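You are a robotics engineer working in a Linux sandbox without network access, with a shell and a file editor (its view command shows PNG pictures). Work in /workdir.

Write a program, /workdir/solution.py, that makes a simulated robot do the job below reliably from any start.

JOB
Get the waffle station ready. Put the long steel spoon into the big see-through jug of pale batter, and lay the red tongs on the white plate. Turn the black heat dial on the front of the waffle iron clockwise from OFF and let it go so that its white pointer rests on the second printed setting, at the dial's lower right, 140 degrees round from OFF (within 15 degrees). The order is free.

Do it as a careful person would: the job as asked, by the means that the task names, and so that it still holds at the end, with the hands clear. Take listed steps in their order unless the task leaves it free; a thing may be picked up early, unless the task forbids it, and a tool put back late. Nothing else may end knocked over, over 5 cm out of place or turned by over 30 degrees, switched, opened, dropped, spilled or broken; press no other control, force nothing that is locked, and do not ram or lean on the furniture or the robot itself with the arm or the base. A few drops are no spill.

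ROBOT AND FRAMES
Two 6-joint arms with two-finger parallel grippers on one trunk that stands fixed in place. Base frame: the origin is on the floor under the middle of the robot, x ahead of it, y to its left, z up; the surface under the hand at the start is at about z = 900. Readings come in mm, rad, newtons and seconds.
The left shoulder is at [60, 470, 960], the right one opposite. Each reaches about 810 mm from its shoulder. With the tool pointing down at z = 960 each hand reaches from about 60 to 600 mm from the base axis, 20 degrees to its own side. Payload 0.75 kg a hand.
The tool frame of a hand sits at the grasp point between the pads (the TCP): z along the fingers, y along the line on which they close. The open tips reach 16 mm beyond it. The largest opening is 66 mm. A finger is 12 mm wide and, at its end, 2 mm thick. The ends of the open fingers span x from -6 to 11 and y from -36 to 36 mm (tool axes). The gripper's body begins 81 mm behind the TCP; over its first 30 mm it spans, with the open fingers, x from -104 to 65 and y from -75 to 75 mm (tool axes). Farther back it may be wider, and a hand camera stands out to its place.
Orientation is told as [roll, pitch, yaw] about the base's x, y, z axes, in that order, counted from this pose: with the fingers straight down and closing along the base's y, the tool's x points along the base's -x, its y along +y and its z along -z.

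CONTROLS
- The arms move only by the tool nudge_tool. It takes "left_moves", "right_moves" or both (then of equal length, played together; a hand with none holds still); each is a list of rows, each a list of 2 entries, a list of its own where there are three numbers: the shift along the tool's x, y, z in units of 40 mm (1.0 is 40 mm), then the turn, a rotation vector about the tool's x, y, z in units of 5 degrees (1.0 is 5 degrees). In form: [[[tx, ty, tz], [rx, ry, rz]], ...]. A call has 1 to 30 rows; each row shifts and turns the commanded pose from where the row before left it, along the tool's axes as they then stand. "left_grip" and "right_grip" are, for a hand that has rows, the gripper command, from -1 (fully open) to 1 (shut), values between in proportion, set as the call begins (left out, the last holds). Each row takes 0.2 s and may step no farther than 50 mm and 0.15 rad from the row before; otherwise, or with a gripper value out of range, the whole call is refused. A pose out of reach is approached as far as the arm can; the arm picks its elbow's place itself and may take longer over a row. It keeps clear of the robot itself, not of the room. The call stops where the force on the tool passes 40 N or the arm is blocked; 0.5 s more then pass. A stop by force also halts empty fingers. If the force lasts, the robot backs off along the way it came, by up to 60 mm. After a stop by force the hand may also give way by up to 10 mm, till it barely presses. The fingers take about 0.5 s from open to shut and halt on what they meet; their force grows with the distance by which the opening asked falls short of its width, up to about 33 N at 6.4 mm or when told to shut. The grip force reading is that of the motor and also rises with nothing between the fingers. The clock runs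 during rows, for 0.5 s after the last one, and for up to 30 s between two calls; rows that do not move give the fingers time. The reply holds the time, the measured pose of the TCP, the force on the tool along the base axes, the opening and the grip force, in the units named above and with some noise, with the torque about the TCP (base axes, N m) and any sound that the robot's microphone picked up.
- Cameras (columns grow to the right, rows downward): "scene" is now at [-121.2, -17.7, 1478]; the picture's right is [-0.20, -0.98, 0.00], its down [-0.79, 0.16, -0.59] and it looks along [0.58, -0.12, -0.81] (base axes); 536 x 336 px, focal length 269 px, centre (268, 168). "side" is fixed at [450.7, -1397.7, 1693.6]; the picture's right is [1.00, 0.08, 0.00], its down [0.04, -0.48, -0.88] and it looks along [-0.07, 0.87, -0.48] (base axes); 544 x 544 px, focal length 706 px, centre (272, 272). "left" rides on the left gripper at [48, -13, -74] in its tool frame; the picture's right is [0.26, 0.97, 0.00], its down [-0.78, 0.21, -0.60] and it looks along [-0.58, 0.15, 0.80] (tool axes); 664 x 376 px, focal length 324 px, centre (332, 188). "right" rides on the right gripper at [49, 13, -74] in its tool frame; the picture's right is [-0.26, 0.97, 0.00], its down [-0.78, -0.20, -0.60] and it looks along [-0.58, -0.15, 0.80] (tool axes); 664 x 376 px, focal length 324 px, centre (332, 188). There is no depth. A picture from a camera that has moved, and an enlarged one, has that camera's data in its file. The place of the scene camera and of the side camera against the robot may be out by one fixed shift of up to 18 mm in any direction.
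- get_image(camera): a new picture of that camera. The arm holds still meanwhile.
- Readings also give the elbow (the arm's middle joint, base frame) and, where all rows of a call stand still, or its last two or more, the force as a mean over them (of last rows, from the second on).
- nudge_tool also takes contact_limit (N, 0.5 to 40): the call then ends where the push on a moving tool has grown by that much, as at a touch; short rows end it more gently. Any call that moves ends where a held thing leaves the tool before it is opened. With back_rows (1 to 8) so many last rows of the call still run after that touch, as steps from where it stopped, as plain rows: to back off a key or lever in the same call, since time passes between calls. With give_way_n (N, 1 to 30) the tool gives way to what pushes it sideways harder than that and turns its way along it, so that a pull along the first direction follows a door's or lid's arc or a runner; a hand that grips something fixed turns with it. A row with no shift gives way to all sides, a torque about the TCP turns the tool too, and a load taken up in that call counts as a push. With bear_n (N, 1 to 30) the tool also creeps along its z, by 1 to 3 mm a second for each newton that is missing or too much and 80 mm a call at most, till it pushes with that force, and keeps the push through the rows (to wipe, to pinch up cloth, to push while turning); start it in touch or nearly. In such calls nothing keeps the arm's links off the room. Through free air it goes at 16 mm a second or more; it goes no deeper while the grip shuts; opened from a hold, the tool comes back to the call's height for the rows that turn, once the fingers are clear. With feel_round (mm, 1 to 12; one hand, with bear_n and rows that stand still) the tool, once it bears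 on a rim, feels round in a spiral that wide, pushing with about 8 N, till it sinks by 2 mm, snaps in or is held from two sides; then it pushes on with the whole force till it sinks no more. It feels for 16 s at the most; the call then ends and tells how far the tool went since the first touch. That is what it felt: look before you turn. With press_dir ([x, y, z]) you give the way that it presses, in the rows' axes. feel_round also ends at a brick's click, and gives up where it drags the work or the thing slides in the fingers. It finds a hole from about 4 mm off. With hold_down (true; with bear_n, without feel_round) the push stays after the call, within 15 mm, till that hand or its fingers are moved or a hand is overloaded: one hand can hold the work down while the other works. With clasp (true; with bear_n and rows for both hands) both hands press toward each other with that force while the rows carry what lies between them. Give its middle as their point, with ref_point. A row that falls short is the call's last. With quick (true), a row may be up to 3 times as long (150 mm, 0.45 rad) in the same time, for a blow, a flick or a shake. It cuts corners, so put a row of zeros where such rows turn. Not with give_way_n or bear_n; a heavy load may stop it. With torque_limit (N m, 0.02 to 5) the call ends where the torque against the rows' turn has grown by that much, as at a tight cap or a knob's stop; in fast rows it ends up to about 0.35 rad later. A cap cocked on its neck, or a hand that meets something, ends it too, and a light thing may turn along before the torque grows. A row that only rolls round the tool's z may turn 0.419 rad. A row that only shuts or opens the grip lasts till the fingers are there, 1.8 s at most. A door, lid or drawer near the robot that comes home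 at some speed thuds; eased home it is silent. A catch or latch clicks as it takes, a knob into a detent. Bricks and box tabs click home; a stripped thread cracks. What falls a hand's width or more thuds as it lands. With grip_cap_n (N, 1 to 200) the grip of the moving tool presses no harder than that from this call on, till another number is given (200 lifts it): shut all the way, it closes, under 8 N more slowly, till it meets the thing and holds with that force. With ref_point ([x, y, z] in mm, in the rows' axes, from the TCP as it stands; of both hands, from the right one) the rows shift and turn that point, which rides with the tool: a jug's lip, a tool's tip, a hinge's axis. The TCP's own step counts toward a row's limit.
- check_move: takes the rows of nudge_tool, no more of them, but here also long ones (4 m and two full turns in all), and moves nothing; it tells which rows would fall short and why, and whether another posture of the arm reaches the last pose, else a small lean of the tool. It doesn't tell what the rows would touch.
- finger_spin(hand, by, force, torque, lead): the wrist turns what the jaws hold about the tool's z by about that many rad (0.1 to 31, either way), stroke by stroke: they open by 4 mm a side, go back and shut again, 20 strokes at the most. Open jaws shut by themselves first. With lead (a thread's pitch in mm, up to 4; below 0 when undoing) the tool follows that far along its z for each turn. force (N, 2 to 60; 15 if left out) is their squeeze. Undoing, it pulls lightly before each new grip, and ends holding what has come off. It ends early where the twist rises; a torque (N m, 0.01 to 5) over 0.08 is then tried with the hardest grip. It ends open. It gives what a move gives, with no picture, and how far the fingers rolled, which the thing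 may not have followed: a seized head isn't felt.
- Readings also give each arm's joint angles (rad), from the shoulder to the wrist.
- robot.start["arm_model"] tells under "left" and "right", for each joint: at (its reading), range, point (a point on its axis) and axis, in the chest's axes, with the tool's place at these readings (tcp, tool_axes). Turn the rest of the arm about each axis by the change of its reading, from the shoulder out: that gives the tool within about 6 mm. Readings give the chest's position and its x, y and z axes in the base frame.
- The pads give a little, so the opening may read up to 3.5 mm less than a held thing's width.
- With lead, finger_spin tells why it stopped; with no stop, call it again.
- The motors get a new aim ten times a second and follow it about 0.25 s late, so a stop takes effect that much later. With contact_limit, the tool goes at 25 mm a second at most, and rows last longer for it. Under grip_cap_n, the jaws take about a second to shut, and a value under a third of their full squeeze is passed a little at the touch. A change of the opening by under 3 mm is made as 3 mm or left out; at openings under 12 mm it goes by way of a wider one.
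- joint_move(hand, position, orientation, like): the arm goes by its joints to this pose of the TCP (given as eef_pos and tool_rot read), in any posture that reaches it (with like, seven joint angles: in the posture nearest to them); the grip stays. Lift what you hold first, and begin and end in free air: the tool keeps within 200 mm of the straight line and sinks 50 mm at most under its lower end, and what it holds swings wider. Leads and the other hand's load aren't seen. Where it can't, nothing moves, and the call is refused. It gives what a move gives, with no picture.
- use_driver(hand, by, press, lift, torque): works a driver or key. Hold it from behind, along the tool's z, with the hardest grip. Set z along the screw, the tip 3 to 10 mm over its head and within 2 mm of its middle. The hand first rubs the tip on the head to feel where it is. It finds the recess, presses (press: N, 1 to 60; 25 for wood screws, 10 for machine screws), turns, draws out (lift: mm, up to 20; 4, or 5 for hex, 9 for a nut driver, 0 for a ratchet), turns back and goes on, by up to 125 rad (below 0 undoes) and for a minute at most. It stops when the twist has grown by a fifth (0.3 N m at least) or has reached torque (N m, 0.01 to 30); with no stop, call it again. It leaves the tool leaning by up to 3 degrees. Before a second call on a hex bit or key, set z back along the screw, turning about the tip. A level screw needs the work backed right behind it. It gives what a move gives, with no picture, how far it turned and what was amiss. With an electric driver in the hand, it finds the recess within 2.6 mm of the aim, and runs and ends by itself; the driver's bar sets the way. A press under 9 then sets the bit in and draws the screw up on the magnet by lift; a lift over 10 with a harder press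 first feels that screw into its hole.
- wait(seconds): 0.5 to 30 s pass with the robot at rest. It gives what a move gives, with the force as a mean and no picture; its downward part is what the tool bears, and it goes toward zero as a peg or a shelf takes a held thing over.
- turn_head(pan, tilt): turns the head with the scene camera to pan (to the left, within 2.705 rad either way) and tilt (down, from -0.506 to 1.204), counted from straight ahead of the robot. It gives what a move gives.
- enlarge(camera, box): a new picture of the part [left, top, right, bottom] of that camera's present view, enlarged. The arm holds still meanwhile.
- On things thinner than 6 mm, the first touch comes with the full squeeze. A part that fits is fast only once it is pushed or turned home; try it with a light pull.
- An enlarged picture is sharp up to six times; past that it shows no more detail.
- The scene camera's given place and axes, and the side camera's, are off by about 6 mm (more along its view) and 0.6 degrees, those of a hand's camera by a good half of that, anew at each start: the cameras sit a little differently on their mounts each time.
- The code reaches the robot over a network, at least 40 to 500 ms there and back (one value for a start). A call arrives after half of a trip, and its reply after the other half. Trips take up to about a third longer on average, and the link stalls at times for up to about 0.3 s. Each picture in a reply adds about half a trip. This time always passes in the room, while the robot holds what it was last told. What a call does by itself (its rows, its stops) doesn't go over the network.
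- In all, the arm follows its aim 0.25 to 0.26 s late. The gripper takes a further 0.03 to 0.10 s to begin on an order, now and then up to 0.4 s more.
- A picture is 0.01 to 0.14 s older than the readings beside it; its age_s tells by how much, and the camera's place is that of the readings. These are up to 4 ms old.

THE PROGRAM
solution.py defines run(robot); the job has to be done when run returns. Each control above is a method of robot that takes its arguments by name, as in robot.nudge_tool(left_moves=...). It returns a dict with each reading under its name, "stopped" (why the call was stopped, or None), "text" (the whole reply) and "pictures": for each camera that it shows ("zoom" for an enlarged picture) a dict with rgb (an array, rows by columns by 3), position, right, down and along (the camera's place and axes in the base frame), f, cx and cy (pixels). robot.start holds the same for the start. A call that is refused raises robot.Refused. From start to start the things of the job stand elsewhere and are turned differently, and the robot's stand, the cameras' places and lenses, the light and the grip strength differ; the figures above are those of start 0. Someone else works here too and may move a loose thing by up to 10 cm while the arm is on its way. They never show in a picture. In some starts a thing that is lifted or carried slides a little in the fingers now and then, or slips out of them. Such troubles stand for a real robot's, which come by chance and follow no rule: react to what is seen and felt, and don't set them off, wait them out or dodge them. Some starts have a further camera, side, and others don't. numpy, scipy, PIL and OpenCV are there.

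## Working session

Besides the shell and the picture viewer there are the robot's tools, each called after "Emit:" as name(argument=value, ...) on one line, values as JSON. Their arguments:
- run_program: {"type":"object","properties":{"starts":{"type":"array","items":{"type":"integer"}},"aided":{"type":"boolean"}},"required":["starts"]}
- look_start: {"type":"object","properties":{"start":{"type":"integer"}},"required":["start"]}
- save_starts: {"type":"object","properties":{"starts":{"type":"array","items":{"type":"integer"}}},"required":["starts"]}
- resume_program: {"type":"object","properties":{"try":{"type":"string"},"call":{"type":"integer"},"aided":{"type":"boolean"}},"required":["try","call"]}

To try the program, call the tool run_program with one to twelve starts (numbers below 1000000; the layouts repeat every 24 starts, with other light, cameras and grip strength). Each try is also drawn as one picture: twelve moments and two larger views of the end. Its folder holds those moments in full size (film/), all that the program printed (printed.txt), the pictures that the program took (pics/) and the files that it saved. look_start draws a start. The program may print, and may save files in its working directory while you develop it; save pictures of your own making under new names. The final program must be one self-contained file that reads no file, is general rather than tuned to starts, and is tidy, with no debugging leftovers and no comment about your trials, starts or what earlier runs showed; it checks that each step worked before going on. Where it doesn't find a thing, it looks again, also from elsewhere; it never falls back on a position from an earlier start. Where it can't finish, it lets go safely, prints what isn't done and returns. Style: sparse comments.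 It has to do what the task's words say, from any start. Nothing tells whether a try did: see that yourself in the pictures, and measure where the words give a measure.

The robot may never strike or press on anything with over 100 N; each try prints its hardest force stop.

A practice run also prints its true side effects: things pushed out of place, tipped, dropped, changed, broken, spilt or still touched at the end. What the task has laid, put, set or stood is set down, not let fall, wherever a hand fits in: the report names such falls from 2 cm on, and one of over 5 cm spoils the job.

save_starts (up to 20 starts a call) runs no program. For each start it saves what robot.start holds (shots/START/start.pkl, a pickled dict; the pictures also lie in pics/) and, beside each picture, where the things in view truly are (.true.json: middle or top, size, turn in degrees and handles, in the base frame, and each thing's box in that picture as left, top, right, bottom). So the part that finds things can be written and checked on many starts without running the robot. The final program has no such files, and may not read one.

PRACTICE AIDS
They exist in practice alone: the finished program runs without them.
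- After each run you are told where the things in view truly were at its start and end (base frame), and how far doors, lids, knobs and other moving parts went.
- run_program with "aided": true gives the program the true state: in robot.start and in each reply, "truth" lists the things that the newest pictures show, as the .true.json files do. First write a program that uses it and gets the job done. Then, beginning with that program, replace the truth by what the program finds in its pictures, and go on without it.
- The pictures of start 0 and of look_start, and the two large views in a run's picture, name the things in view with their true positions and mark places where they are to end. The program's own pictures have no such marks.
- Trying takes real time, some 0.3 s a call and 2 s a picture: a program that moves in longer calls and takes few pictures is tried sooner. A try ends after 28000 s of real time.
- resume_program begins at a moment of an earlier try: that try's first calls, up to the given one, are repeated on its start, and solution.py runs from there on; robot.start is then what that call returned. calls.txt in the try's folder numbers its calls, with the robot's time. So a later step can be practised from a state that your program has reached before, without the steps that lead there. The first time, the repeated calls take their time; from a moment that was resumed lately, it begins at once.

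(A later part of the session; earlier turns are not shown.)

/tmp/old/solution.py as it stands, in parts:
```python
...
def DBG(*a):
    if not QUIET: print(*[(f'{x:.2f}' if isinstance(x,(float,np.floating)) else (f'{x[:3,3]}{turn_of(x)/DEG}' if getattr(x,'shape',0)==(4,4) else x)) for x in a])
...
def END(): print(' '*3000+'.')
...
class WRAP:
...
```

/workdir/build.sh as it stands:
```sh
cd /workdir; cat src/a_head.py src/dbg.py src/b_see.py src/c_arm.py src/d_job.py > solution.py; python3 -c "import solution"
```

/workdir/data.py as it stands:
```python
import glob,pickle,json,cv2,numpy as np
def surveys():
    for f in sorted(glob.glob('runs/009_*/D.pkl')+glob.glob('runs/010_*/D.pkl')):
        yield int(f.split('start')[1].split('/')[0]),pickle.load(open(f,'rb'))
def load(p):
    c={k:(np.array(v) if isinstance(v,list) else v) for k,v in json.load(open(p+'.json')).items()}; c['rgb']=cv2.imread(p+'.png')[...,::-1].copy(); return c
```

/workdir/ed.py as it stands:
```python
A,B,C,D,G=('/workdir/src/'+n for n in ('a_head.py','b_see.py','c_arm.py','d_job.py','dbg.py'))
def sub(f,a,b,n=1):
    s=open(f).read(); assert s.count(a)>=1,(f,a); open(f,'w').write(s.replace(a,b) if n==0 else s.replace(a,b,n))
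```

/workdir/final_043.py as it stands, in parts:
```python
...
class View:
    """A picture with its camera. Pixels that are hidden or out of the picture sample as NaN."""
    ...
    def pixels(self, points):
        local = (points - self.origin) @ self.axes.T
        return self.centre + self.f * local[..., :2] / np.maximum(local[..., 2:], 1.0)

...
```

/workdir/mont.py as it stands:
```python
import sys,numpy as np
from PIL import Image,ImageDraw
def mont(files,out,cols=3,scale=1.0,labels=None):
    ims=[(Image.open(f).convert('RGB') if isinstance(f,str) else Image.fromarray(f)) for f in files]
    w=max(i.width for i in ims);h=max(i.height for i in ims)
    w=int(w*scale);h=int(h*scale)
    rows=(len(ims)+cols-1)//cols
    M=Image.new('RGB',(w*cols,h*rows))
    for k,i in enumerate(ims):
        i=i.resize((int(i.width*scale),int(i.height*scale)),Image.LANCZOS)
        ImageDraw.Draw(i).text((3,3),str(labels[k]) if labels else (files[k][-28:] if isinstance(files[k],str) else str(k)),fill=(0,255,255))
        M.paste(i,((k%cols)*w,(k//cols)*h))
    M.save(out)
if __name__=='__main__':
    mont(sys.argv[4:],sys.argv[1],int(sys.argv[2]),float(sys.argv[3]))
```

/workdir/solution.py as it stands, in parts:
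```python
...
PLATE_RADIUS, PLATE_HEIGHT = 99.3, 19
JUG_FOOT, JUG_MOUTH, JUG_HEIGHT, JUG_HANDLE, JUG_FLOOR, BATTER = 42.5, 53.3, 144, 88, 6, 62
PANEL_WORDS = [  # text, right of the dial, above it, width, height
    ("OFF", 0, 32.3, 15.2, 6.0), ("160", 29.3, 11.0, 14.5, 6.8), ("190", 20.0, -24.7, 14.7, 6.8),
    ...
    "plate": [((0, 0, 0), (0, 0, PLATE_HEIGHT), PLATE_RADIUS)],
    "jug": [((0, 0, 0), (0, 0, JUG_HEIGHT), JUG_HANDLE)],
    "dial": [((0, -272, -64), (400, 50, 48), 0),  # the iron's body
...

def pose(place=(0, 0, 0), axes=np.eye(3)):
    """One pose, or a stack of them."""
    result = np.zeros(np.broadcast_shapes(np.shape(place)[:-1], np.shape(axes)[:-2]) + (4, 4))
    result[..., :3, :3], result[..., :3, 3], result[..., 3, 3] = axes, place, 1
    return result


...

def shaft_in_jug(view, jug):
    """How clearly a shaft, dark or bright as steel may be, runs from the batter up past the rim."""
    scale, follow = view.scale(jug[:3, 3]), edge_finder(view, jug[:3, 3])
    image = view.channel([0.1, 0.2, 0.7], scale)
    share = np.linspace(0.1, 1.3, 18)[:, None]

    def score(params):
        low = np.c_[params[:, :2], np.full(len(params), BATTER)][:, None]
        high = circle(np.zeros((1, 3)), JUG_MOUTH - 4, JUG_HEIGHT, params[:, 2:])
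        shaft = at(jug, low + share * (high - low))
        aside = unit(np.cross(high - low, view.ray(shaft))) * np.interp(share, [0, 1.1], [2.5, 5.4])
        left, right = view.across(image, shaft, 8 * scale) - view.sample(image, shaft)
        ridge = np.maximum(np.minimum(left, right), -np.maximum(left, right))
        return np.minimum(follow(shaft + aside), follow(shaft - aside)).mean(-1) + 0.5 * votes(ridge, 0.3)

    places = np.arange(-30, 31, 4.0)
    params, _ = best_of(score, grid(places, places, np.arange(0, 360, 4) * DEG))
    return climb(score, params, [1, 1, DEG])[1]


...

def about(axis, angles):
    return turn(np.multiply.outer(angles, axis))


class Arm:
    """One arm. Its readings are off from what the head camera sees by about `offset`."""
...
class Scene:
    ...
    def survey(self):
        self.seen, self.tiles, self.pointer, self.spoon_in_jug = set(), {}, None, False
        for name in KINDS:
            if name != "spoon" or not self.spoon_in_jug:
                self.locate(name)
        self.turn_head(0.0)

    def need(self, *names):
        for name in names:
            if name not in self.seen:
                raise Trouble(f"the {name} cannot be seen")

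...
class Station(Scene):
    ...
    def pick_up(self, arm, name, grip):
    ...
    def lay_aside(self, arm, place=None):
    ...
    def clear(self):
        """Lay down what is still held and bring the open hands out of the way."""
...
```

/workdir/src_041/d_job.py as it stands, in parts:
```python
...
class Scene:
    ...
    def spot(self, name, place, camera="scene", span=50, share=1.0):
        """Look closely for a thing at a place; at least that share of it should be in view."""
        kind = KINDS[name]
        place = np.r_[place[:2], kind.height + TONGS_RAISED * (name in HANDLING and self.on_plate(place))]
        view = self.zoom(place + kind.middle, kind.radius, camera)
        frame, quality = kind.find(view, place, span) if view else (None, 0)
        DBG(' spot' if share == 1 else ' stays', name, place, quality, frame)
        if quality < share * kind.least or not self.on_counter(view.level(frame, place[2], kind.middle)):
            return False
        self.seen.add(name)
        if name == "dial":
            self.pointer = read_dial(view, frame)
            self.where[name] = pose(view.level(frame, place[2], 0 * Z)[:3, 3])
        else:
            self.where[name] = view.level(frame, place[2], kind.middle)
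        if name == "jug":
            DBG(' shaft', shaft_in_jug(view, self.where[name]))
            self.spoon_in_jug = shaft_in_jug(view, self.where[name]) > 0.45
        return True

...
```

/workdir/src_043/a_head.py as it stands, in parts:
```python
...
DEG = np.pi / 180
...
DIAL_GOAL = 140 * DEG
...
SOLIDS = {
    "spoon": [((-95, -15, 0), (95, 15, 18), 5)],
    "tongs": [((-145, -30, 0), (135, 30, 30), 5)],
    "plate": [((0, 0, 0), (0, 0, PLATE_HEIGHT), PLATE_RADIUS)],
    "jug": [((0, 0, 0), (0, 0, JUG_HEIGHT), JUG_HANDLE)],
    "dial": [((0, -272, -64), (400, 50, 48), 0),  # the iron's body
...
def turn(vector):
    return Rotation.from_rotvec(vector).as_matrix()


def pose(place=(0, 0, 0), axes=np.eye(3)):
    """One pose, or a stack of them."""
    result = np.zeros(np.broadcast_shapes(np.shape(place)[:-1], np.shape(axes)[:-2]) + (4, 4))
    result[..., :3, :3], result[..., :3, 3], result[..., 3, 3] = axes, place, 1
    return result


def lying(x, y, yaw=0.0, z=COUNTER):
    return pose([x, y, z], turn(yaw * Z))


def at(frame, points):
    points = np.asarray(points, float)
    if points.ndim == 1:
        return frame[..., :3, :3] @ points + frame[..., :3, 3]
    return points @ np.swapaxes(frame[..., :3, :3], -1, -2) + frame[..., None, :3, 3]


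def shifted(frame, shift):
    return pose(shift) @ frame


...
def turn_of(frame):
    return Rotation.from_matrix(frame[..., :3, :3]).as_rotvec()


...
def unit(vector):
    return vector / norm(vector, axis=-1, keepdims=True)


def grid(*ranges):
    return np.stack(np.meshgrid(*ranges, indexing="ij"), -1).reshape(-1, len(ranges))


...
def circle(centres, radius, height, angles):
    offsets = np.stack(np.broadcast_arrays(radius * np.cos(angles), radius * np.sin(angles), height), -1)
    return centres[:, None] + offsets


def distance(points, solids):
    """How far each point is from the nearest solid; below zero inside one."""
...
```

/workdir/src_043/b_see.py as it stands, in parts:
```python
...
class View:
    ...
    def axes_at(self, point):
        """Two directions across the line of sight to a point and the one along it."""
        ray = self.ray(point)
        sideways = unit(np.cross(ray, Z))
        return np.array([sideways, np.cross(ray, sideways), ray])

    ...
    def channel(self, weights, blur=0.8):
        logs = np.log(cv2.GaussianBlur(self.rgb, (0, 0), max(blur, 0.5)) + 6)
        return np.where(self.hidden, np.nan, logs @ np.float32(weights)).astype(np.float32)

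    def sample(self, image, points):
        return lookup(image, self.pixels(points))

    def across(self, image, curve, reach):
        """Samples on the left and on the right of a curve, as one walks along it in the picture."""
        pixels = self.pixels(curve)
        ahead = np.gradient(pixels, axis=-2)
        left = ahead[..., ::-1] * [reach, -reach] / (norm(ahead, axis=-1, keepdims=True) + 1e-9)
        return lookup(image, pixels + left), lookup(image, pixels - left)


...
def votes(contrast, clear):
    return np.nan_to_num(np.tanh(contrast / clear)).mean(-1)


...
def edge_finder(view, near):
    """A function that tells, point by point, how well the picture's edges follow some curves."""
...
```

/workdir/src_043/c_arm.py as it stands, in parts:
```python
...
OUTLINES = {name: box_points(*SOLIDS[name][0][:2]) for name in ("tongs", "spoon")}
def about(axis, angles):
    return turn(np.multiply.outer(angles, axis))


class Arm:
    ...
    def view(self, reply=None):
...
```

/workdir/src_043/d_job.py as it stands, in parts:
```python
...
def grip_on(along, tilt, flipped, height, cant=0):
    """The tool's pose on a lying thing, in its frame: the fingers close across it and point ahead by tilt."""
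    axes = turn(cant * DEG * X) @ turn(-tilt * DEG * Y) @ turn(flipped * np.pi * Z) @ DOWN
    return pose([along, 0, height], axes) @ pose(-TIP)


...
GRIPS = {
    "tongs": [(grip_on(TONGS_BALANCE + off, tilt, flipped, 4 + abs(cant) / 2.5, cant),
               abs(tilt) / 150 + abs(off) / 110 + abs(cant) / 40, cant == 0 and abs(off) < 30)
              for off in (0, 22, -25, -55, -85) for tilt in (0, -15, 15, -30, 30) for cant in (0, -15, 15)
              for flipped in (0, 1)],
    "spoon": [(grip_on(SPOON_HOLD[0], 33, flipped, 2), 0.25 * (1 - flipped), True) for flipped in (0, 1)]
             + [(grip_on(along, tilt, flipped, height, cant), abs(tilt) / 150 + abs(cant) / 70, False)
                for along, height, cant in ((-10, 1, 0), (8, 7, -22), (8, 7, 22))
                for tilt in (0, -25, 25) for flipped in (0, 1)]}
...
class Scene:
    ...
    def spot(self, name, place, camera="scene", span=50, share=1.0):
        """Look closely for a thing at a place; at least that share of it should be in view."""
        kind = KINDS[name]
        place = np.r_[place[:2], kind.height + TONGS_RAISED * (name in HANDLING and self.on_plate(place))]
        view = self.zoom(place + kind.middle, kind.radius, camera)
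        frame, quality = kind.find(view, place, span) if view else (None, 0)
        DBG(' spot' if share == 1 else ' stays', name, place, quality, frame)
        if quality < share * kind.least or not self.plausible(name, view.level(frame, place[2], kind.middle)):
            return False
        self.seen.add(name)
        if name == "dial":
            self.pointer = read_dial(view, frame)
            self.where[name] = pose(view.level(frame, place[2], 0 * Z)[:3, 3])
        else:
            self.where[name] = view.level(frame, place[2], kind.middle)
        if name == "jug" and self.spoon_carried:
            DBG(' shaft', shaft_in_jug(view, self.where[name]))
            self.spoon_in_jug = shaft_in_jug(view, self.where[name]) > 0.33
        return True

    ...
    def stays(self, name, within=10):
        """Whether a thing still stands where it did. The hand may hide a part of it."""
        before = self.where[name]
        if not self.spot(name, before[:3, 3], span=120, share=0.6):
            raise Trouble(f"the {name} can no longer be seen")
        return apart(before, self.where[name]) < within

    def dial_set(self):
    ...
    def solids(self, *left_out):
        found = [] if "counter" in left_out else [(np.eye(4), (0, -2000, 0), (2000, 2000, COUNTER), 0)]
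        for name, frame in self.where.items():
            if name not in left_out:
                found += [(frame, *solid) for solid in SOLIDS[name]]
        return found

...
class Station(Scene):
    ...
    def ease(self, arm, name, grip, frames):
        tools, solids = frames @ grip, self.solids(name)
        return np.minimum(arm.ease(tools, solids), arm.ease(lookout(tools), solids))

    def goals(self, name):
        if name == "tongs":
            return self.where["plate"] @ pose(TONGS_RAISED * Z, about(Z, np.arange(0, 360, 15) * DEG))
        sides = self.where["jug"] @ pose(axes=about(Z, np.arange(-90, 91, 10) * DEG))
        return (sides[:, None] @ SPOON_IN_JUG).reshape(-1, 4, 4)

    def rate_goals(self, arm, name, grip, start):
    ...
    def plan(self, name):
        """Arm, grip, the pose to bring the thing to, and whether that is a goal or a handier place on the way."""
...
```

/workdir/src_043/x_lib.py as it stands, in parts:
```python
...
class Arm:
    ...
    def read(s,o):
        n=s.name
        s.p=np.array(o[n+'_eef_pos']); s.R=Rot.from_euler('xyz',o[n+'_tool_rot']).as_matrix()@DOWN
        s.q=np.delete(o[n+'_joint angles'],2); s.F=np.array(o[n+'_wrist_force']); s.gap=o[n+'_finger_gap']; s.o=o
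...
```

```bash
cd /workdir && sed -n 1,14p t12.py; cat > mc.py <<'E'
import sys,pickle,importlib,time,numpy as np
from multiprocessing import Pool
S=importlib.import_module(sys.argv[1] if len(sys.argv)>1 else 'solution')
globals().update({k:v for k,v in vars(S).items() if not k.startswith('__')})
S.DBG=lambda *a:0
from data import surveys
class R: start=pickle.load(open('shots/0/start.pkl','rb'))
st=Station(R)
LAY={}
for i,D in surveys():
    T=D['truth']; L=lambda n: lying(*T[n]['centre'][:2],T[n]['yaw']*DEG)
    LAY[i%24]={'dial':pose(T['waffle heat dial']['pivot']),'plate':pose(L('side plate')[:3,3]),'jug':pose(at(L('batter jug'),[-16,0,0])),'tongs':L('tongs')@pose([0,-16,0]),'spoon':L('spoon')}
def foot(n,F):
    if n in OUTLINES: return at(F,OUTLINES[n]*[1,0.7,0]+[0,0,8])
    return circle(F[None,:3,3],{'plate':99,'jug':58}[n],8,np.arange(0,6.28,0.3))[0]
def scene(k,which):
    rng=np.random.default_rng(k); W=dict(LAY[k%24])
    for _ in range(100):
        a,r=rng.uniform(0,6.283),rng.uniform(40,100)
        F=shifted(W[which],[r*np.cos(a),r*np.sin(a),0])
        if which in OUTLINES: F=F@pose(axes=turn(rng.uniform(-20,20)*DEG*Z))
        sol=[(f,*s) for n,f in W.items() if n not in(which,'jug') for s in SOLIDS[n]]+[(W['jug'],(0,0,0),(0,0,144),55)]*(which!='jug')
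        P=foot(which,F)
        if distance(P,sol).min()>5 and P[:,0].min()>W['dial'][0,3]-319: break
    W[which]=F; return W
def attempt(W,name):
    st.where=dict(W); st.seen=set(W); st.pointer=DIAL_GOAL if name=='spoon' else 0
    if name=='spoon': st.where['tongs']=shifted(W['plate'],14*Z)
    out=[]
    for k in range(4):
        try: arm,grip,goal,final=st.plan(name)
        except Trouble: return None,out
        out.append(round(float(st.ease(arm,name,grip,st.where[name])),2))
        st.where[name]=goal
        if final: return k+1,out
    return None,out
def one(a):
    k,which=a; W=scene(k,which)
    return k,attempt(W,{'jug':'spoon','plate':'tongs'}.get(which,which))
if __name__=='__main__':
    for which in sys.argv[3:]:
        t=time.time(); res=Pool().map(one,[(k,which) for k in range(int(sys.argv[2]))],4)
        print(which,Counter(r[1][0] for r in res),'fail',[k for k,r in res if r[0] is None],'tight',sum(min(r[1])<0.3 for k,r in res if r[0]),round(time.time()-t))
E
export OMP_NUM_THREADS=1 OPENBLAS_NUM_THREADS=1; timeout 560 python3 mc.py final_043 240 spoon jug
```

```text
import time,sys,pickle
import solution as S
from solution import *
from data import surveys
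class R: start=pickle.load(open('shots/0/start.pkl','rb'))
st=Station(R); S.ONLY=list(TASKS)
for i,D in surveys():
    T=D['truth']; L=lambda n: lying(*T[n]['centre'][:2],T[n]['yaw']*DEG)
    st.where={'dial':pose(T['waffle heat dial']['pivot']),'plate':pose(L('side plate')[:3,3]),'jug':pose(at(L('batter jug'),[-16,0,0])),'tongs':L('tongs')@pose([0,-16,0]),'spoon':L('spoon')}
    st.seen=set(st.where); st.pointer=0
    log=[]; S.DBG=lambda *a: log.append(f'{a[2][0]} g{a[3]} {a[4]:.2f}' if 'plan' in a[0] else f'[{a[1]:.2f} {a[2][0]} y{a[3]} p{a[4]} {a[5][1]-a[5][0]:.0f}]')
    first=st.undone()[0]; st.plan_stroke(st.arms)
    a=st.plan('tongs'); st.where['tongs']=a[2]
    st.plan_stroke(st.arms)
spoon Counter({1: 151, 2: 87, None: 2}) fail [74, 218] tight 0 117
jug Counter({1: 170, 2: 68, None: 2}) fail [26, 63] tight 1 102
```

```bash
cd /workdir && export OMP_NUM_THREADS=1 OPENBLAS_NUM_THREADS=1; timeout 570 python3 mc.py final_043 144 tongs plate
```

```text
tongs Counter({1: 116, 2: 27, None: 1}) fail [98] tight 0 296
plate Counter({1: 122, 2: 22}) fail [] tight 0 258
```

```bash
cd /workdir && cat > mc2.py <<'E'
from mc import *
np.set_printoptions(precision=2,suppress=True,linewidth=160)
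def show(W,name):
    print({n:(f[:2,3].round().tolist(),round(turn_of(f)[2]/DEG)) for n,f in W.items()},attempt(W,name))
    st.where[name]=W[name]; here=W[name]
    for arm in st.arms:
        picks=np.array([st.ease(arm,name,g,here)-c for g,c,_ in GRIPS[name]])
        puts=[st.rate_goals(arm,name,g,here@g).max()-c for g,c,f in GRIPS[name] if f]
        print('  ',arm.name,'pick',picks.max().round(2),'put',np.max(puts).round(2))
    best=[]
    for arm in st.arms:
        P=grid([-60,-35,-10,8,22] if name=='spoon' else [28,6,-20,-50,-80],[-45,-25,0,25,45],[0,1],[-30,-22,-12,0,12,22,30])
        G=np.array([grip_on(a,t,f,5,c) for a,t,f,c in P])
        e0=arm.ease(here@G,st.solids(name)); e=st.ease(arm,name,G,here)
        v=e-np.abs(P[:,1])/150-np.abs(P[:,3])/70
        best+=[(v[i].round(2).item(),e[i].round(2).item(),e0[i].round(2).item(),arm.name,P[i].tolist()) for i in np.argsort(-v)[:4]]
        v=e0-np.abs(P[:,1])/150-np.abs(P[:,3])/70; i=np.argmax(v); print('    without lookout',arm.name,v[i].round(2),P[i])
    for b in sorted(best,reverse=True)[:4]: print('     ',b)
W=dict(LAY[15]); W['spoon']=lying(478,287,159*DEG); show(W,'spoon')
for k in (74,218): show(scene(k,'spoon'),'spoon')
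for k in (26,63): show(scene(k,'jug'),'spoon')
show(scene(98,'tongs'),'tongs')
E
python3 mc2.py final_043
```

```text
{'dial': ([539.0, 31.0], 0), 'plate': ([338.0, -261.0], 0), 'jug': ([504.0, 405.0], 0), 'tongs': ([378.0, 22.0], 38), 'spoon': ([478.0, 287.0], 159)} (None, [])
   left pick -0.5 put 0.9
   right pick -6.13 put -8.32
    without lookout left 0.39 [-60   0   1 -30]
    without lookout right -5.29 [ 22   0   0 -30]
      (0.39, 0.82, 0.82, 'left', [-60, 0, 1, -30])
      (0.07, 0.5, 0.5, 'left', [-35, 0, 1, -30])
      (0.02, 0.34, 0.34, 'left', [-60, 0, 1, -22])
      (0.01, 0.44, 0.44, 'left', [22, 0, 1, -30])
{'dial': ([589.0, 81.0], 0), 'plate': ([369.0, -269.0], 0), 'jug': ([645.0, 397.0], 0), 'tongs': ([442.0, 32.0], -69), 'spoon': ([556.0, 332.0], 90)} (None, [])
   left pick -0.41 put 0.83
   right pick -7.16 put -10.13
    without lookout left 0.65 [-60  25   0 -12]
    without lookout right -4.46 [-60  45   1 -30]
      (0.57, 1.0, 1.0, 'left', [-60, 0, 1, -30])
      (0.51, 0.93, 0.93, 'left', [-60, 0, 0, -30])
      (0.44, 0.92, 0.92, 'left', [-35, 25, 1, -22])
      (0.43, 0.91, 0.91, 'left', [-60, 25, 1, -22])
{'dial': ([589.0, 81.0], 0), 'plate': ([369.0, -269.0], 0), 'jug': ([645.0, 397.0], 0), 'tongs': ([442.0, 32.0], -69), 'spoon': ([575.0, 367.0], 95)} (None, [])
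   left pick -1.07 put 0.83
   right pick -8.48 put -10.13
    without lookout left -0.0 [-60  25   0 -30]
    without lookout right -5.76 [-60  45   1 -30]
      (-0.0, 0.59, 0.59, 'left', [-60, 25, 1, -30])
      (-0.21, 0.39, 0.59, 'left', [-60, 25, 0, -30])
      (-0.23, 0.25, 0.25, 'left', [-60, 25, 1, -22])
      (-0.37, -0.04, -0.04, 'left', [-60, 25, 1, -12])
{'dial': ([589.0, 81.0], 0), 'plate': ([369.0, -269.0], 0), 'jug': ([591.0, 400.0], 0), 'tongs': ([442.0, 32.0], -69), 'spoon': ([500.0, 376.0], 83)} (None, [])
   left pick -0.45 put 0.94
   right pick -7.06 put -9.37
    without lookout left 0.44 [-60  25   1 -22]
    without lookout right -4.56 [-60  45   1 -30]
      (0.44, 0.92, 0.92, 'left', [-60, 25, 1, -22])
      (0.44, 0.92, 0.92, 'left', [-60, 25, 0, -22])
      (0.24, 0.58, 0.58, 'left', [-60, 25, 1, -12])
      (0.21, 0.51, 0.61, 'left', [-60, 45, 0, 0])
{'dial': ([539.0, 31.0], 0), 'plate': ([338.0, -261.0], 0), 'jug': ([412.0, 369.0], 0), 'tongs': ([378.0, 22.0], 38), 'spoon': ([398.0, 242.0], 167)} (None, [])
   left pick -0.23 put 0.91
   right pick -3.96 put -6.31
    without lookout left 0.5 [-60   0   1 -30]
    without lookout right -3.11 [ 22 -25   1 -30]
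      (0.5, 0.93, 0.93, 'left', [-60, 0, 1, -30])
      (0.26, 0.68, 0.68, 'left', [-35, 0, 1, -30])
      (0.2, 0.63, 0.63, 'left', [22, 0, 1, -30])
      (0.2, 0.63, 0.63, 'left', [8, 0, 0, -30])
{'dial': ([589.0, 81.0], 0), 'plate': ([369.0, -269.0], 0), 'jug': ([645.0, 397.0], 0), 'tongs': ([527.0, 1.0], -86), 'spoon': ([500.0, 376.0], 83)} (None, [])
   left pick -0.33 put -3.08
   right pick -0.6 put 0.92
    without lookout left 0.57 [-80   0   0  30]
    without lookout right 0.05 [28  0  0 30]
      (0.57, 1.0, 1.0, 'left', [-80, 0, 0, 30])
      (0.44, 0.92, 0.92, 'left', [-80, 25, 1, 22])
      (0.44, 0.92, 0.92, 'left', [-80, 25, 0, 22])
      (0.42, 0.74, 0.74, 'left', [-80, 0, 0, 22])
```

```bash
cd /workdir && cat > h1.py <<'E'
import pickle
from final_043 import *
from data import load,surveys
from mont import mont
YAW={i%24:D['truth']['batter jug']['yaw']*DEG for i,D in surveys()}
R=pickle.load(open('jugs.pkl','rb'))
if __name__=='__main__':
    ims=[];labs=[]
    for d,o in R.items():
        if int(d[5:8]) not in (39,40): continue
        f,fr,q,s=o[0]; y=YAW[int(d.split('start')[1])%24]; v=View(load(f))
        ray=v.ray(fr[:3,3]); c=np.sin(y-np.arctan2(ray[1],ray[0]))
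        if abs(c)<0.8: continue
        P=grid(np.arange(170,-10,-.5),np.arange(-90,110,.5),[0])[:,[1,2,0]].reshape(360,400,3)
        px=v.pixels(at(fr@pose(axes=turn(y*Z)),P)).astype(np.float32)
        im=cv2.remap(v.rgb,px,None,cv2.INTER_LINEAR); im=np.uint8(np.clip(im/np.percentile(im,98)*240,0,255))
        for r in range(-80,110,20): im[-8:,(r+90)*2]=[255,0,0]; im[::20,(r+90)*2]=[255,0,0]
        for z in range(0,170,20): im[(170-z)*2,:8]=[255,0,0]
        ims.append(im); labs.append(d[5:])
    mont(ims[:8],'/tmp/h.png',4,1.1,labs)
E
python3 h1.py
```

```text
(no output)
```

View /tmp/h.png

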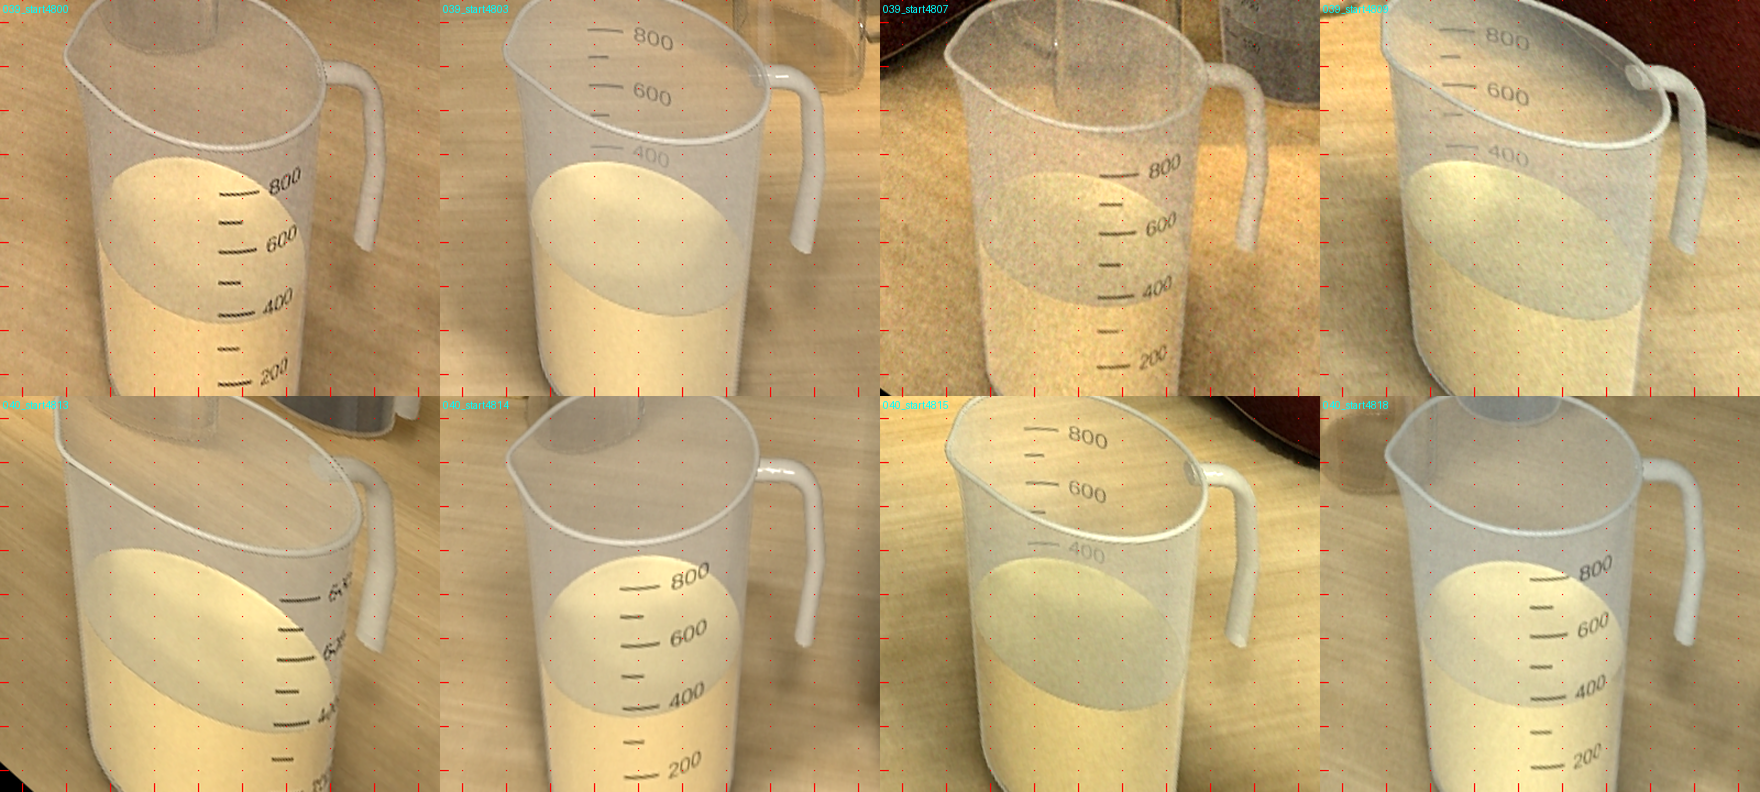

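```bash
cd /workdir && cat > h2.py <<'E'
from h1 import *
from multiprocessing import Pool
cv2.setNumThreads(1)
HOOK=np.array([[58,0,137],[66,0,137],[74,0,134],[79,0,125],[80,0,114],[80,0,103],[80,0,92],[79,0,81],[77,0,70],[76,0,62]],float)
def handle(view,jug,mode):
    scale=view.scale(jug[:3,3]); image=view.channel([[0,0,1],[-0.4,-0.1,1],[-0.6,-0.4,1]][mode%3],1.2*scale)
    follow=edge_finder(view,jug[:3,3])
    yaws=np.arange(0,360,2)*DEG
    sh=grid([-3,-1.5,0,1.5,3],[0],[0])@view.axes_at(jug[:3,3])
    hooks=(at(jug@pose(axes=about(Z,yaws)),HOOK)[:,None]+sh[:,None])
    ridge=view.sample(image,hooks)-np.maximum(*view.across(image,hooks,7.5*scale))
    s=votes(ridge,0.1)
    if mode>=3:
        aside=4.7*unit(np.cross(np.gradient(hooks,axis=-2),view.ray(hooks)))
        s=s+(follow(hooks+aside)+follow(hooks-aside)).mean(-1)
    s=s.max(1); return yaws[np.argmax(s)],s.max()
def one(d):
    f,fr,q,s=R[d][0]; y=YAW[int(d.split('start')[1])%24]; v=View(load(f)); out=[]
    for m in range(6):
        a,q=handle(v,fr,m); out.append([abs((a-y+np.pi)%(2*np.pi)-np.pi)/DEG,q])
    return out
if __name__=='__main__':
    ds=[d for d in R if R[d] and int(d[5:8])>=30]
    A=np.array(Pool().map(one,ds)); np.set_printoptions(precision=2,suppress=True,linewidth=170)
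    for m in range(6):
        e,q=A[:,m].T; print(m,'err pct',np.percentile(e,[50,90,97]),'wrong q',np.sort(q[e>25])[-6:],(e>25).sum(),'right q',np.percentile(q[e<=25],[0,5,10,25,50]))
    for d,a in zip(ds,A):
        if a[1,0]>12 or a[1,1]<0.4: print(d,int(d.split('start')[1])%24,a[[1,4]].ravel())
E
python3 h2.py
```

```text
0 err pct [1. 3. 3.] wrong q [] 0 right q [0.27 0.47 0.52 0.83 0.9 ]
1 err pct [1. 3. 3.] wrong q [] 0 right q [0.31 0.42 0.48 0.83 0.88]
2 err pct [  1.     4.   136.52] wrong q [0.38 0.38 0.4  0.4  0.4  0.43] 9 right q [0.39 0.47 0.52 0.68 0.79]
3 err pct [1. 3. 3.] wrong q [] 0 right q [0.35 0.78 0.9  1.43 1.64]
4 err pct [1. 3. 3.] wrong q [] 0 right q [0.41 0.78 0.87 1.4  1.67]
5 err pct [1.   3.   3.76] wrong q [0.49 0.51] 2 right q [0.53 0.74 0.83 1.3  1.55]
runs/031_start44 20 [1.   0.38 3.   0.73]
runs/031_start45 21 [2.   0.37 2.   0.57]
runs/036_start1221 21 [2.   0.33 2.   0.51]
runs/038_start2445 21 [2.   0.31 2.   0.41]
runs/040_start4820 20 [1.   0.34 1.   0.49]
```

```bash
cd /workdir && python3 - <<'E'
from ed import *
sub(A,"JUG_FOOT, JUG_MOUTH, JUG_HEIGHT, JUG_HANDLE, JUG_FLOOR, BATTER = 42.5, 53.3, 144, 88, 6, 62\n",
"""JUG_FOOT, JUG_MOUTH, JUG_SPOUT, JUG_HEIGHT, JUG_FLOOR, BATTER = 42.5, 53.3, 64, 144, 6, 62
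JUG_HANDLE = np.array([[58, 0, 137], [66, 0, 137], [74, 0, 134], [79, 0, 125], [80, 0, 114], [80, 0, 103],
                       [80, 0, 92], [79, 0, 81], [77, 0, 70], [76, 0, 62]])
""")
sub(A,'''"jug": [((0, 0, 0), (0, 0, JUG_HEIGHT), JUG_HANDLE)],''','''"jug": [((0, 0, 0), (0, 0, JUG_HEIGHT), JUG_SPOUT), ((0, 0, 0), (76, 0, JUG_HEIGHT), 14)],''')
sub(B,'''def shaft_in_jug(''','''def face_handle(view, jug):
    """The jug's pose, turned so that its x points to the handle."""
    scale = view.scale(jug[:3, 3])
    image = view.channel([0, 0, 1], 1.2 * scale)
    frames = jug @ pose(axes=about(Z, np.arange(0, 360, 2) * DEG))
    hooks = at(frames, JUG_HANDLE)[:, None] + np.arange(-3, 3.1, 1.5)[:, None, None] * view.axes_at(jug[:3, 3])[0]
    ridge = view.sample(image, hooks) - np.maximum(*view.across(image, hooks, 7.5 * scale))
    return frames[np.argmax(votes(ridge, 0.1).max(1))]


def shaft_in_jug(''')
ab='''def about(axis, angles):
    return turn(np.multiply.outer(angles, axis))


'''
sub(C,ab,'')
src=A if 'def pose(' in open(A).read() else B
sub(src,'def pose(',ab+'def pose(')
sub(D,'''        if name == "jug" and self.spoon_carried:
            DBG(' shaft', shaft_in_jug(view, self.where[name]))
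            self.spoon_in_jug = shaft_in_jug(view, self.where[name]) > 0.33''','''        if name == "jug":
            self.where[name] = face_handle(view, self.where[name])
            DBG(' shaft', shaft_in_jug(view, self.where[name]), self.where[name])
            self.spoon_in_jug = self.spoon_carried and shaft_in_jug(view, self.where[name]) > 0.33''')
sub(D,'''can no longer be seen")
''','''can no longer be seen")
        self.where[name][:3, :3] = before[:3, :3]
''')
sub(D,'''sides = self.where["jug"] @ pose(axes=about(Z, np.arange(-90, 91, 10) * DEG))''','''sides = pose(self.where["jug"][:3, 3], about(Z, np.arange(-90, 91, 10) * DEG))''')
sub(D,"for cant in (0, -15, 15)\n              for flipped in (0, 1)],","\n              for cant in (0, -15, 15, -23, 23) for flipped in (0, 1)],")
sub(D,"(0, -15, 15, -30, 30) \n","(0, -15, 15, -30, 30)\n")
sub(D,"((-10, 1, 0), (8, 7, -22), (8, 7, 22))","((-10, 1, 0), (-50, 1, 0), (18, 1, 0), (8, 7, -22), (8, 7, 22),\n                                            (16, 9, -30), (16, 9, 30))")
sub(D,"abs(tilt) / 150 + abs(cant) / 70, False)","abs(tilt) / 150 + abs(cant) / 70 + abs(along) / 200, False)")
E
sed -n '/^GRIPS/,/^def lookout/p' src/d_job.py; python3 final.py; cp solution.py cand.py; cp final_043.py solution.py
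python3 - <<'E'
s=open('/workdir/mc.py').read()
s=s.replace("""    for _ in range(100):
        a,r""","""    drop=which=='drop'
    if drop: which='spoon'
    for _ in range(100):
        a,r""").replace("""        sol=[""","""        if drop: F=lying(*(W['jug'][:2,3]+(2*r+10)*np.array([np.cos(a/2+np.pi/2),np.sin(a/2+np.pi/2)])),rng.uniform(0,6.283))
        sol=[""").replace("{'jug':'spoon',","{'drop':'spoon','jug':'spoon',").replace("'jug':pose(at(L('batter jug'),[-16,0,0]))","'jug':(L('batter jug')@pose([-14,0,0]) if hasattr(S,'face_handle') else pose(at(L('batter jug'),[-14,0,0])))")
open('/workdir/mc.py','w').write(s)
E
export OMP_NUM_THREADS=1 OPENBLAS_NUM_THREADS=1; python3 mc2.py cand | grep -v "^    "; python3 mc.py final_043 120 drop;  python3 mc.py cand 120 drop
```

```text
GRIPS = {
    "tongs": [(grip_on(TONGS_BALANCE + off, tilt, flipped, 4 + abs(cant) / 2.5, cant),
               abs(tilt) / 150 + abs(off) / 110 + abs(cant) / 40, cant == 0 and abs(off) < 30)
              for off in (0, 22, -25, -55, -85) for tilt in (0, -15, 15, -30, 30)
              for cant in (0, -15, 15, -23, 23) for flipped in (0, 1)],
    "spoon": [(grip_on(SPOON_HOLD[0], 33, flipped, 2), 0.25 * (1 - flipped), True) for flipped in (0, 1)]
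             + [(grip_on(along, tilt, flipped, height, cant), abs(tilt) / 150 + abs(cant) / 70 + abs(along) / 200, False)
                for along, height, cant in ((-10, 1, 0), (-50, 1, 0), (18, 1, 0), (8, 7, -22), (8, 7, 22),
                                            (16, 9, -30), (16, 9, 30))
                for tilt in (0, -25, 25) for flipped in (0, 1)]}


def lookout(tool):
lines 1367 unused {'run'} long [887]
{'dial': ([539.0, 31.0], 0), 'plate': ([338.0, -261.0], 0), 'jug': ([504.0, 407.0], 101), 'tongs': ([378.0, 22.0], 38), 'spoon': ([478.0, 287.0], 159)} (2, [1.0, 0.99])
   left pick 0.49 put 0.9
   right pick -5.43 put -8.37
{'dial': ([589.0, 81.0], 0), 'plate': ([369.0, -269.0], 0), 'jug': ([643.0, 396.0], -162), 'tongs': ([442.0, 32.0], -69), 'spoon': ([556.0, 332.0], 90)} (2, [0.28, 0.94])
   left pick 0.03 put 0.9
   right pick -7.16 put -10.08
{'dial': ([589.0, 81.0], 0), 'plate': ([369.0, -269.0], 0), 'jug': ([643.0, 396.0], -162), 'tongs': ([442.0, 32.0], -69), 'spoon': ([575.0, 367.0], 95)} (None, [])
   left pick -0.83 put 0.89
   right pick -8.48 put -10.08
{'dial': ([589.0, 81.0], 0), 'plate': ([369.0, -269.0], 0), 'jug': ([589.0, 399.0], -162), 'tongs': ([442.0, 32.0], -69), 'spoon': ([500.0, 376.0], 83)} (1, [0.21])
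   left pick 0.21 put 0.94
   right pick -7.06 put -9.33
{'dial': ([539.0, 31.0], 0), 'plate': ([338.0, -261.0], 0), 'jug': ([411.0, 371.0], 101), 'tongs': ([378.0, 22.0], 38), 'spoon': ([398.0, 242.0], 167)} (2, [0.92, 0.99])
   left pick 0.56 put 0.91
   right pick -3.29 put -6.36
{'dial': ([589.0, 81.0], 0), 'plate': ([369.0, -269.0], 0), 'jug': ([643.0, 396.0], -162), 'tongs': ([527.0, 1.0], -86), 'spoon': ([500.0, 376.0], 83)} (2, [0.68, 1.0])
   left pick -0.1 put -3.08
   right pick -0.26 put 0.92
drop Counter({2: 53, 1: 48, None: 19}) fail [3, 17, 22, 26, 27, 31, 41, 43, 63, 64, 67, 73, 79, 80, 86, 92, 106, 113, 117] tight 8 114
drop Counter({2: 60, 1: 57, None: 3}) fail [17, 41, 106] tight 4 230
```

```bash
cd /workdir && python3 - <<'E'
from ed import *
sub(D,"cant), abs(tilt) / 150 + abs(cant) / 70 + abs(along) / 200, False)","cant),\n                 abs(tilt) / 150 + abs(cant) / 70 + abs(along + 10) / 200, False)")
E
bash build.sh; cat >> solution.py <<'E'


def run(robot):
    st = Station(WRAP(robot))
    tests = [("spoon", -50, 0, 1, 0), ("spoon", 18, 0, 1, 0), ("spoon", 8, 0, 7, 22), ("spoon", 16, 0, 9, 30), ("spoon", 16, 25, 9, 30), ("spoon", -50, 25, 1, 0),
             ("tongs", 6, 0, 13.2, 23), ("tongs", -79, 0, 13.2, 23)]
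    for name, along, tilt, height, cant in tests:
        try:
            st.clear(); st.survey(); st.need(name)
            ways = [(a, grip_on(along, t, f, height, c)) for a in st.arms for f in (0, 1) for c in (cant, -cant) for t in (tilt, -tilt)]
            arm, grip = max(ways, key=lambda w: st.ease(w[0], name, w[1], st.where[name]))
            e = st.ease(arm, name, grip, st.where[name])
            print('TEST', name, along, tilt, cant, 'ease', round(float(e), 2), st.where[name][:2, 3], round(turn_of(st.where[name])[2] / DEG))
            if e < 0.2: continue
            st.pick_up(arm, name, grip)
            print('TEST   held', arm.gap)
            st.lay_aside(arm)
            print('TEST   laid', st.where[name][:2, 3], round(turn_of(st.where[name])[2] / DEG))
        except Trouble as t:
            print('TEST   trouble', t)
    st.clear(); st.survey(); END()
E
```

```text
(no output)
```

Emit:
run_program(starts=[7200,7203,7213], aided=true)

```text
start 7200: the program ran to its end; ended at 410 s after 272 calls; force stops 0; side effects: dessert spoon is still touched; dessert spoon was dropped, not set down; picture: runs/044_start7200/film.png
truly, at the start (base frame, mm): spoon middle [264.0, 119.0, 909.0], turned -73.0 degrees; batter jug middle [548.0, 168.0, 973.0], turned -60.0 degrees; tongs middle [415.0, -139.0, 915.0], turned -65.0 degrees; side plate middle [435.0, -506.0, 910.0], turned -44.0 degrees; waffle heat dial middle [532.0, -19.0, 964.0], turned to 0.0 degrees (shut 0.0, open 210.0)
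truly, at the end (base frame, mm): spoon middle [192.0, 560.0, 884.0], turned -3.0 degrees; batter jug middle [548.0, 168.0, 973.0], turned -60.0 degrees; tongs middle [363.0, -170.0, 915.0], turned -27.0 degrees; side plate middle [435.0, -506.0, 910.0], turned -44.0 degrees; waffle heat dial middle [532.0, -19.0, 964.0], turned to 0.0 degrees (shut 0.0, open 210.0); blender speed dial middle [650.0, 671.0, 1066.0], turned to 0.0 degrees (shut 0.0, open 120.0)
truly, parts that move: waffle heat dial turns from 0 (shut) to 210 (open) degrees: 0 at the start, 0 to 0 on the way, 0 at the end; blender speed dial turns from 0 (shut) to 120 (open) degrees: 0 at the start, 0 to 0 on the way, 0 at the end; top counter unit drawer slides from 0 (shut) to 475 (open) mm: 0 at the start, 0 to 0 on the way, 0 at the end; second counter unit drawer slides from 0 (shut) to 475 (open) mm: 0 at the start, 0 to 0 on the way, 0 at the end; waffle iron lid turns from 0 (shut) to 86 (open) degrees: -0 at the start, -0 to -0 on the way, -0 at the end
                                                                                                                                                                                                                                                                                                                                                                                                                                                                                                                                                                                                                                                                                                                                                                                                                                                                                                                                                                                                                                                                                                                                                                                                                                                                                                                                                                                                        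                                                                                                                                                                                                                                                                                                                                                                                                                                                                                                                                                                                                                                                                                                                                                                                                                                                                                                                                                                                                                                                                                                                                                                                          .

start 7203: the program ran to its end; ended at 390 s after 203 calls; force stops 0; side effects: tongs was let fall 5 cm into its place; picture: runs/044_start7203/film.png
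truly, at the start (base frame, mm): spoon middle [346.0, 366.0, 909.0], turned 101.0 degrees; batter jug middle [550.0, 303.0, 973.0], turned 93.0 degrees; tongs middle [380.0, -11.0, 915.0], turned -63.0 degrees; side plate middle [337.0, -298.0, 910.0], turned 87.0 degrees; waffle heat dial middle [532.0, 31.0, 964.0], turned to 0.0 degrees (shut 0.0, open 210.0); blender speed dial middle [650.0, 721.0, 1066.0], turned to 0.0 degrees (shut 0.0, open 120.0)
truly, at the end (base frame, mm): spoon middle [353.0, 440.0, 909.0], turned 170.0 degrees; batter jug middle [550.0, 303.0, 973.0], turned 93.0 degrees; tongs middle [357.0, -38.0, 915.0], turned -56.0 degrees; side plate middle [337.0, -298.0, 910.0], turned 87.0 degrees; waffle heat dial middle [532.0, 31.0, 964.0], turned to 0.0 degrees (shut 0.0, open 210.0)
truly, parts that move: waffle heat dial turns from 0 (shut) to 210 (open) degrees: 0 at the start, 0 to 0 on the way, 0 at the end; blender speed dial turns from 0 (shut) to 120 (open) degrees: 0 at the start, 0 to 0 on the way, 0 at the end; top counter unit drawer slides from 0 (shut) to 475 (open) mm: 0 at the start, 0 to 0 on the way, 0 at the end; right counter cupboard door turns from 0 (shut) to 108 (open) degrees: 0 at the start, 0 to 0 on the way, 0 at the end; pulse key slides from 0 (shut) to 2 (open) mm: -0 at the start, -0 to -0 on the way, -0 at the end; waffle iron lid turns from 0 (shut) to 86 (open) degrees: -0 at the start, -0 to -0 on the way, -0 at the end; second counter unit drawer slides from 0 (shut) to 475 (open) mm: 0 at the start, 0 to 0 on the way, 0 at the end
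                                                                                                                                                                                                                                                                                                                                                                                                                                                                                                                                                                                                                                                                                                                                                                                                                                                                                                                                                                                                                                                                                                                                                                                                                                                                                                                                                                                                                                                                                                                                                                                                                                                                                                                                                                                                                                                                                                                                                                                                                                                                                                                                                                                                                                                                                                                                                                                                                                                                                                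                                                                                                  .

start 7213: the program ran to its end; ended at 418 s after 244 calls; force stops 0; side effects: none; picture: runs/044_start7213/film.png
truly, at the start (base frame, mm): spoon middle [326.0, 206.0, 909.0], turned 46.0 degrees; batter jug middle [554.0, 292.0, 973.0], turned -28.0 degrees; tongs middle [335.0, -37.0, 915.0], turned 25.0 degrees; side plate middle [341.0, -320.0, 910.0], turned -67.0 degrees; waffle heat dial middle [532.0, 31.0, 964.0], turned to 0.0 degrees (shut 0.0, open 210.0); blender speed dial middle [650.0, 721.0, 1066.0], turned to 0.0 degrees (shut 0.0, open 120.0)
truly, at the end (base frame, mm): spoon middle [313.0, 317.0, 909.0], turned 70.0 degrees; batter jug middle [554.0, 292.0, 973.0], turned -28.0 degrees; tongs middle [353.0, 9.0, 915.0], turned 38.0 degrees; side plate middle [341.0, -320.0, 910.0], turned -67.0 degrees; waffle heat dial middle [532.0, 31.0, 964.0], turned to 0.0 degrees (shut 0.0, open 210.0)
truly, parts that move: waffle heat dial turns from 0 (shut) to 210 (open) degrees: 0 at the start, 0 to 0 on the way, 0 at the end; blender speed dial turns from 0 (shut) to 120 (open) degrees: 0 at the start, 0 to 0 on the way, 0 at the end; top counter unit drawer slides from 0 (shut) to 475 (open) mm: 0 at the start, 0 to 0 on the way, 0 at the end; second counter unit drawer slides from 0 (shut) to 475 (open) mm: 0 at the start, 0 to 0 on the way, 0 at the end; waffle iron lid turns from 0 (shut) to 86 (open) degrees: -0 at the start, -0 to -0 on the way, -0 at the end; right counter cupboard door turns from 0 (shut) to 108 (open) degrees: 0 at the start, 0 to 0 on the way, 0 at the end
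                                                                                                                                                                                                                                                                                                                                                                                                                                                                                                                                                                                                                                                                                                                                                                                                                                                                                                                                                                                                                                                                                                                                                                                                                                                                                                                                                                                                                                                                                                                                                                                                                                                                                                                                                                                                                                                                                                                                                                                                                                                                                                                                                                                                                                                                                                                                                                                                                                                                                                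                                                                                                  .
```

```bash
cd /workdir && cp solution.py griptest.py; cp final_043.py solution.py; for d in runs/044_*; do echo $d; grep TEST $d/printed.txt; grep -i -c thud $d/printed.txt; done
```

```text
runs/044_start7200
TEST spoon -50 0 0 ease 1.0 [268.9 121.3] -73
TEST   held 9.1
TEST   laid [307.9 150. ] 45
TEST spoon 18 0 0 ease 1.0 [292.4 138.7] 46
TEST   held 3.6
TEST   laid [308. 150.] 45
TEST spoon 8 0 22 ease 1.0 [306.1 148.5] 45
TEST   trouble the spoon cannot be seen under the hand
TEST spoon 16 0 30 ease 1.0 [341.7  96. ] 32
TEST   held 1.2
TEST   trouble the spoon slipped out of the fingers
TEST spoon 16 25 30 ease 0.52 [392.1 -86.4] 126
TEST   trouble something is in the fingers' way
TEST spoon -50 25 0 ease 0.47 [393.8 -88.5] 126
TEST   trouble something is in the fingers' way
TEST tongs 6 0 23 ease 1.0 [ 403.4 -144.1] -66
TEST   held 3.4
TEST   laid [ 353. -200.] -45
TEST tongs -79 0 23 ease 1.0 [ 365.3 -178.4] -34
TEST   held 13.6
TEST   laid [ 353. -200.] -45
1
runs/044_start7203
TEST spoon -50 0 0 ease 1.0 [356.8 375.1] 101
TEST   trouble the spoon cannot be seen under the hand
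TEST spoon 18 0 0 ease 1.0 [283.5 422.7] 95
TEST   held 5.0
TEST   laid [313.9 450. ] 45
TEST spoon 8 0 22 ease 1.0 [306.2 452.6] 47
TEST   trouble the fingers found no proper hold
TEST spoon 16 0 30 ease 1.0 [308.7 452.1] 29
TEST   held 6.0
TEST   laid [358.9 450. ] 45
TEST spoon 16 25 30 ease 0.77 [371.4 438.8] 78
TEST   held 5.3
TEST   laid [358.9 450. ] 180
TEST spoon -50 25 0 ease 1.0 [356.4 448.5] -178
TEST   trouble the spoon slipped out of the fingers
TEST tongs 6 0 23 ease 1.0 [376.6  -8.3] -63
TEST   held 3.2
TEST   laid [358.9 -50. ] -45
TEST tongs -79 0 23 ease 1.0 [381.5 -46.9] -44
TEST   held 13.4
TEST   trouble the tongs slipped out of the fingers
0
runs/044_start7213
TEST spoon -50 0 0 ease 1.0 [327.1 200.1] 46
TEST   held 10.5
TEST   laid [304.9 150. ] 45
TEST spoon 18 0 0 ease 1.0 [317.2 158.3] 47
TEST   held 3.4
TEST   laid [349.9 200. ] 90
TEST spoon 8 0 22 ease 1.0 [360.9 200.5] 89
TEST   held 0.9
TEST   laid [349.9 200. ] 45
TEST spoon 16 0 30 ease 1.0 [360.7 206.8] 66
TEST   held 5.0
TEST   laid [349.9 250. ] 45
TEST spoon 16 25 30 ease 0.77 [361.4 252. ] 53
TEST   held 5.9
TEST   laid [349.9 300. ] 90
TEST spoon -50 25 0 ease 1.0 [354.6 312.5] 96
TEST   held 1.2
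TEST   laid [349.9 300. ] 45
TEST tongs 6 0 23 ease 1.0 [344.6 -54.2] 25
TEST   held 3.1
TEST   laid [349.9   0. ] 45
TEST tongs -79 0 23 ease 1.0 [377.4 -18.4] 41
TEST   held 13.3
TEST   laid [349.9   0. ] 45
0
```

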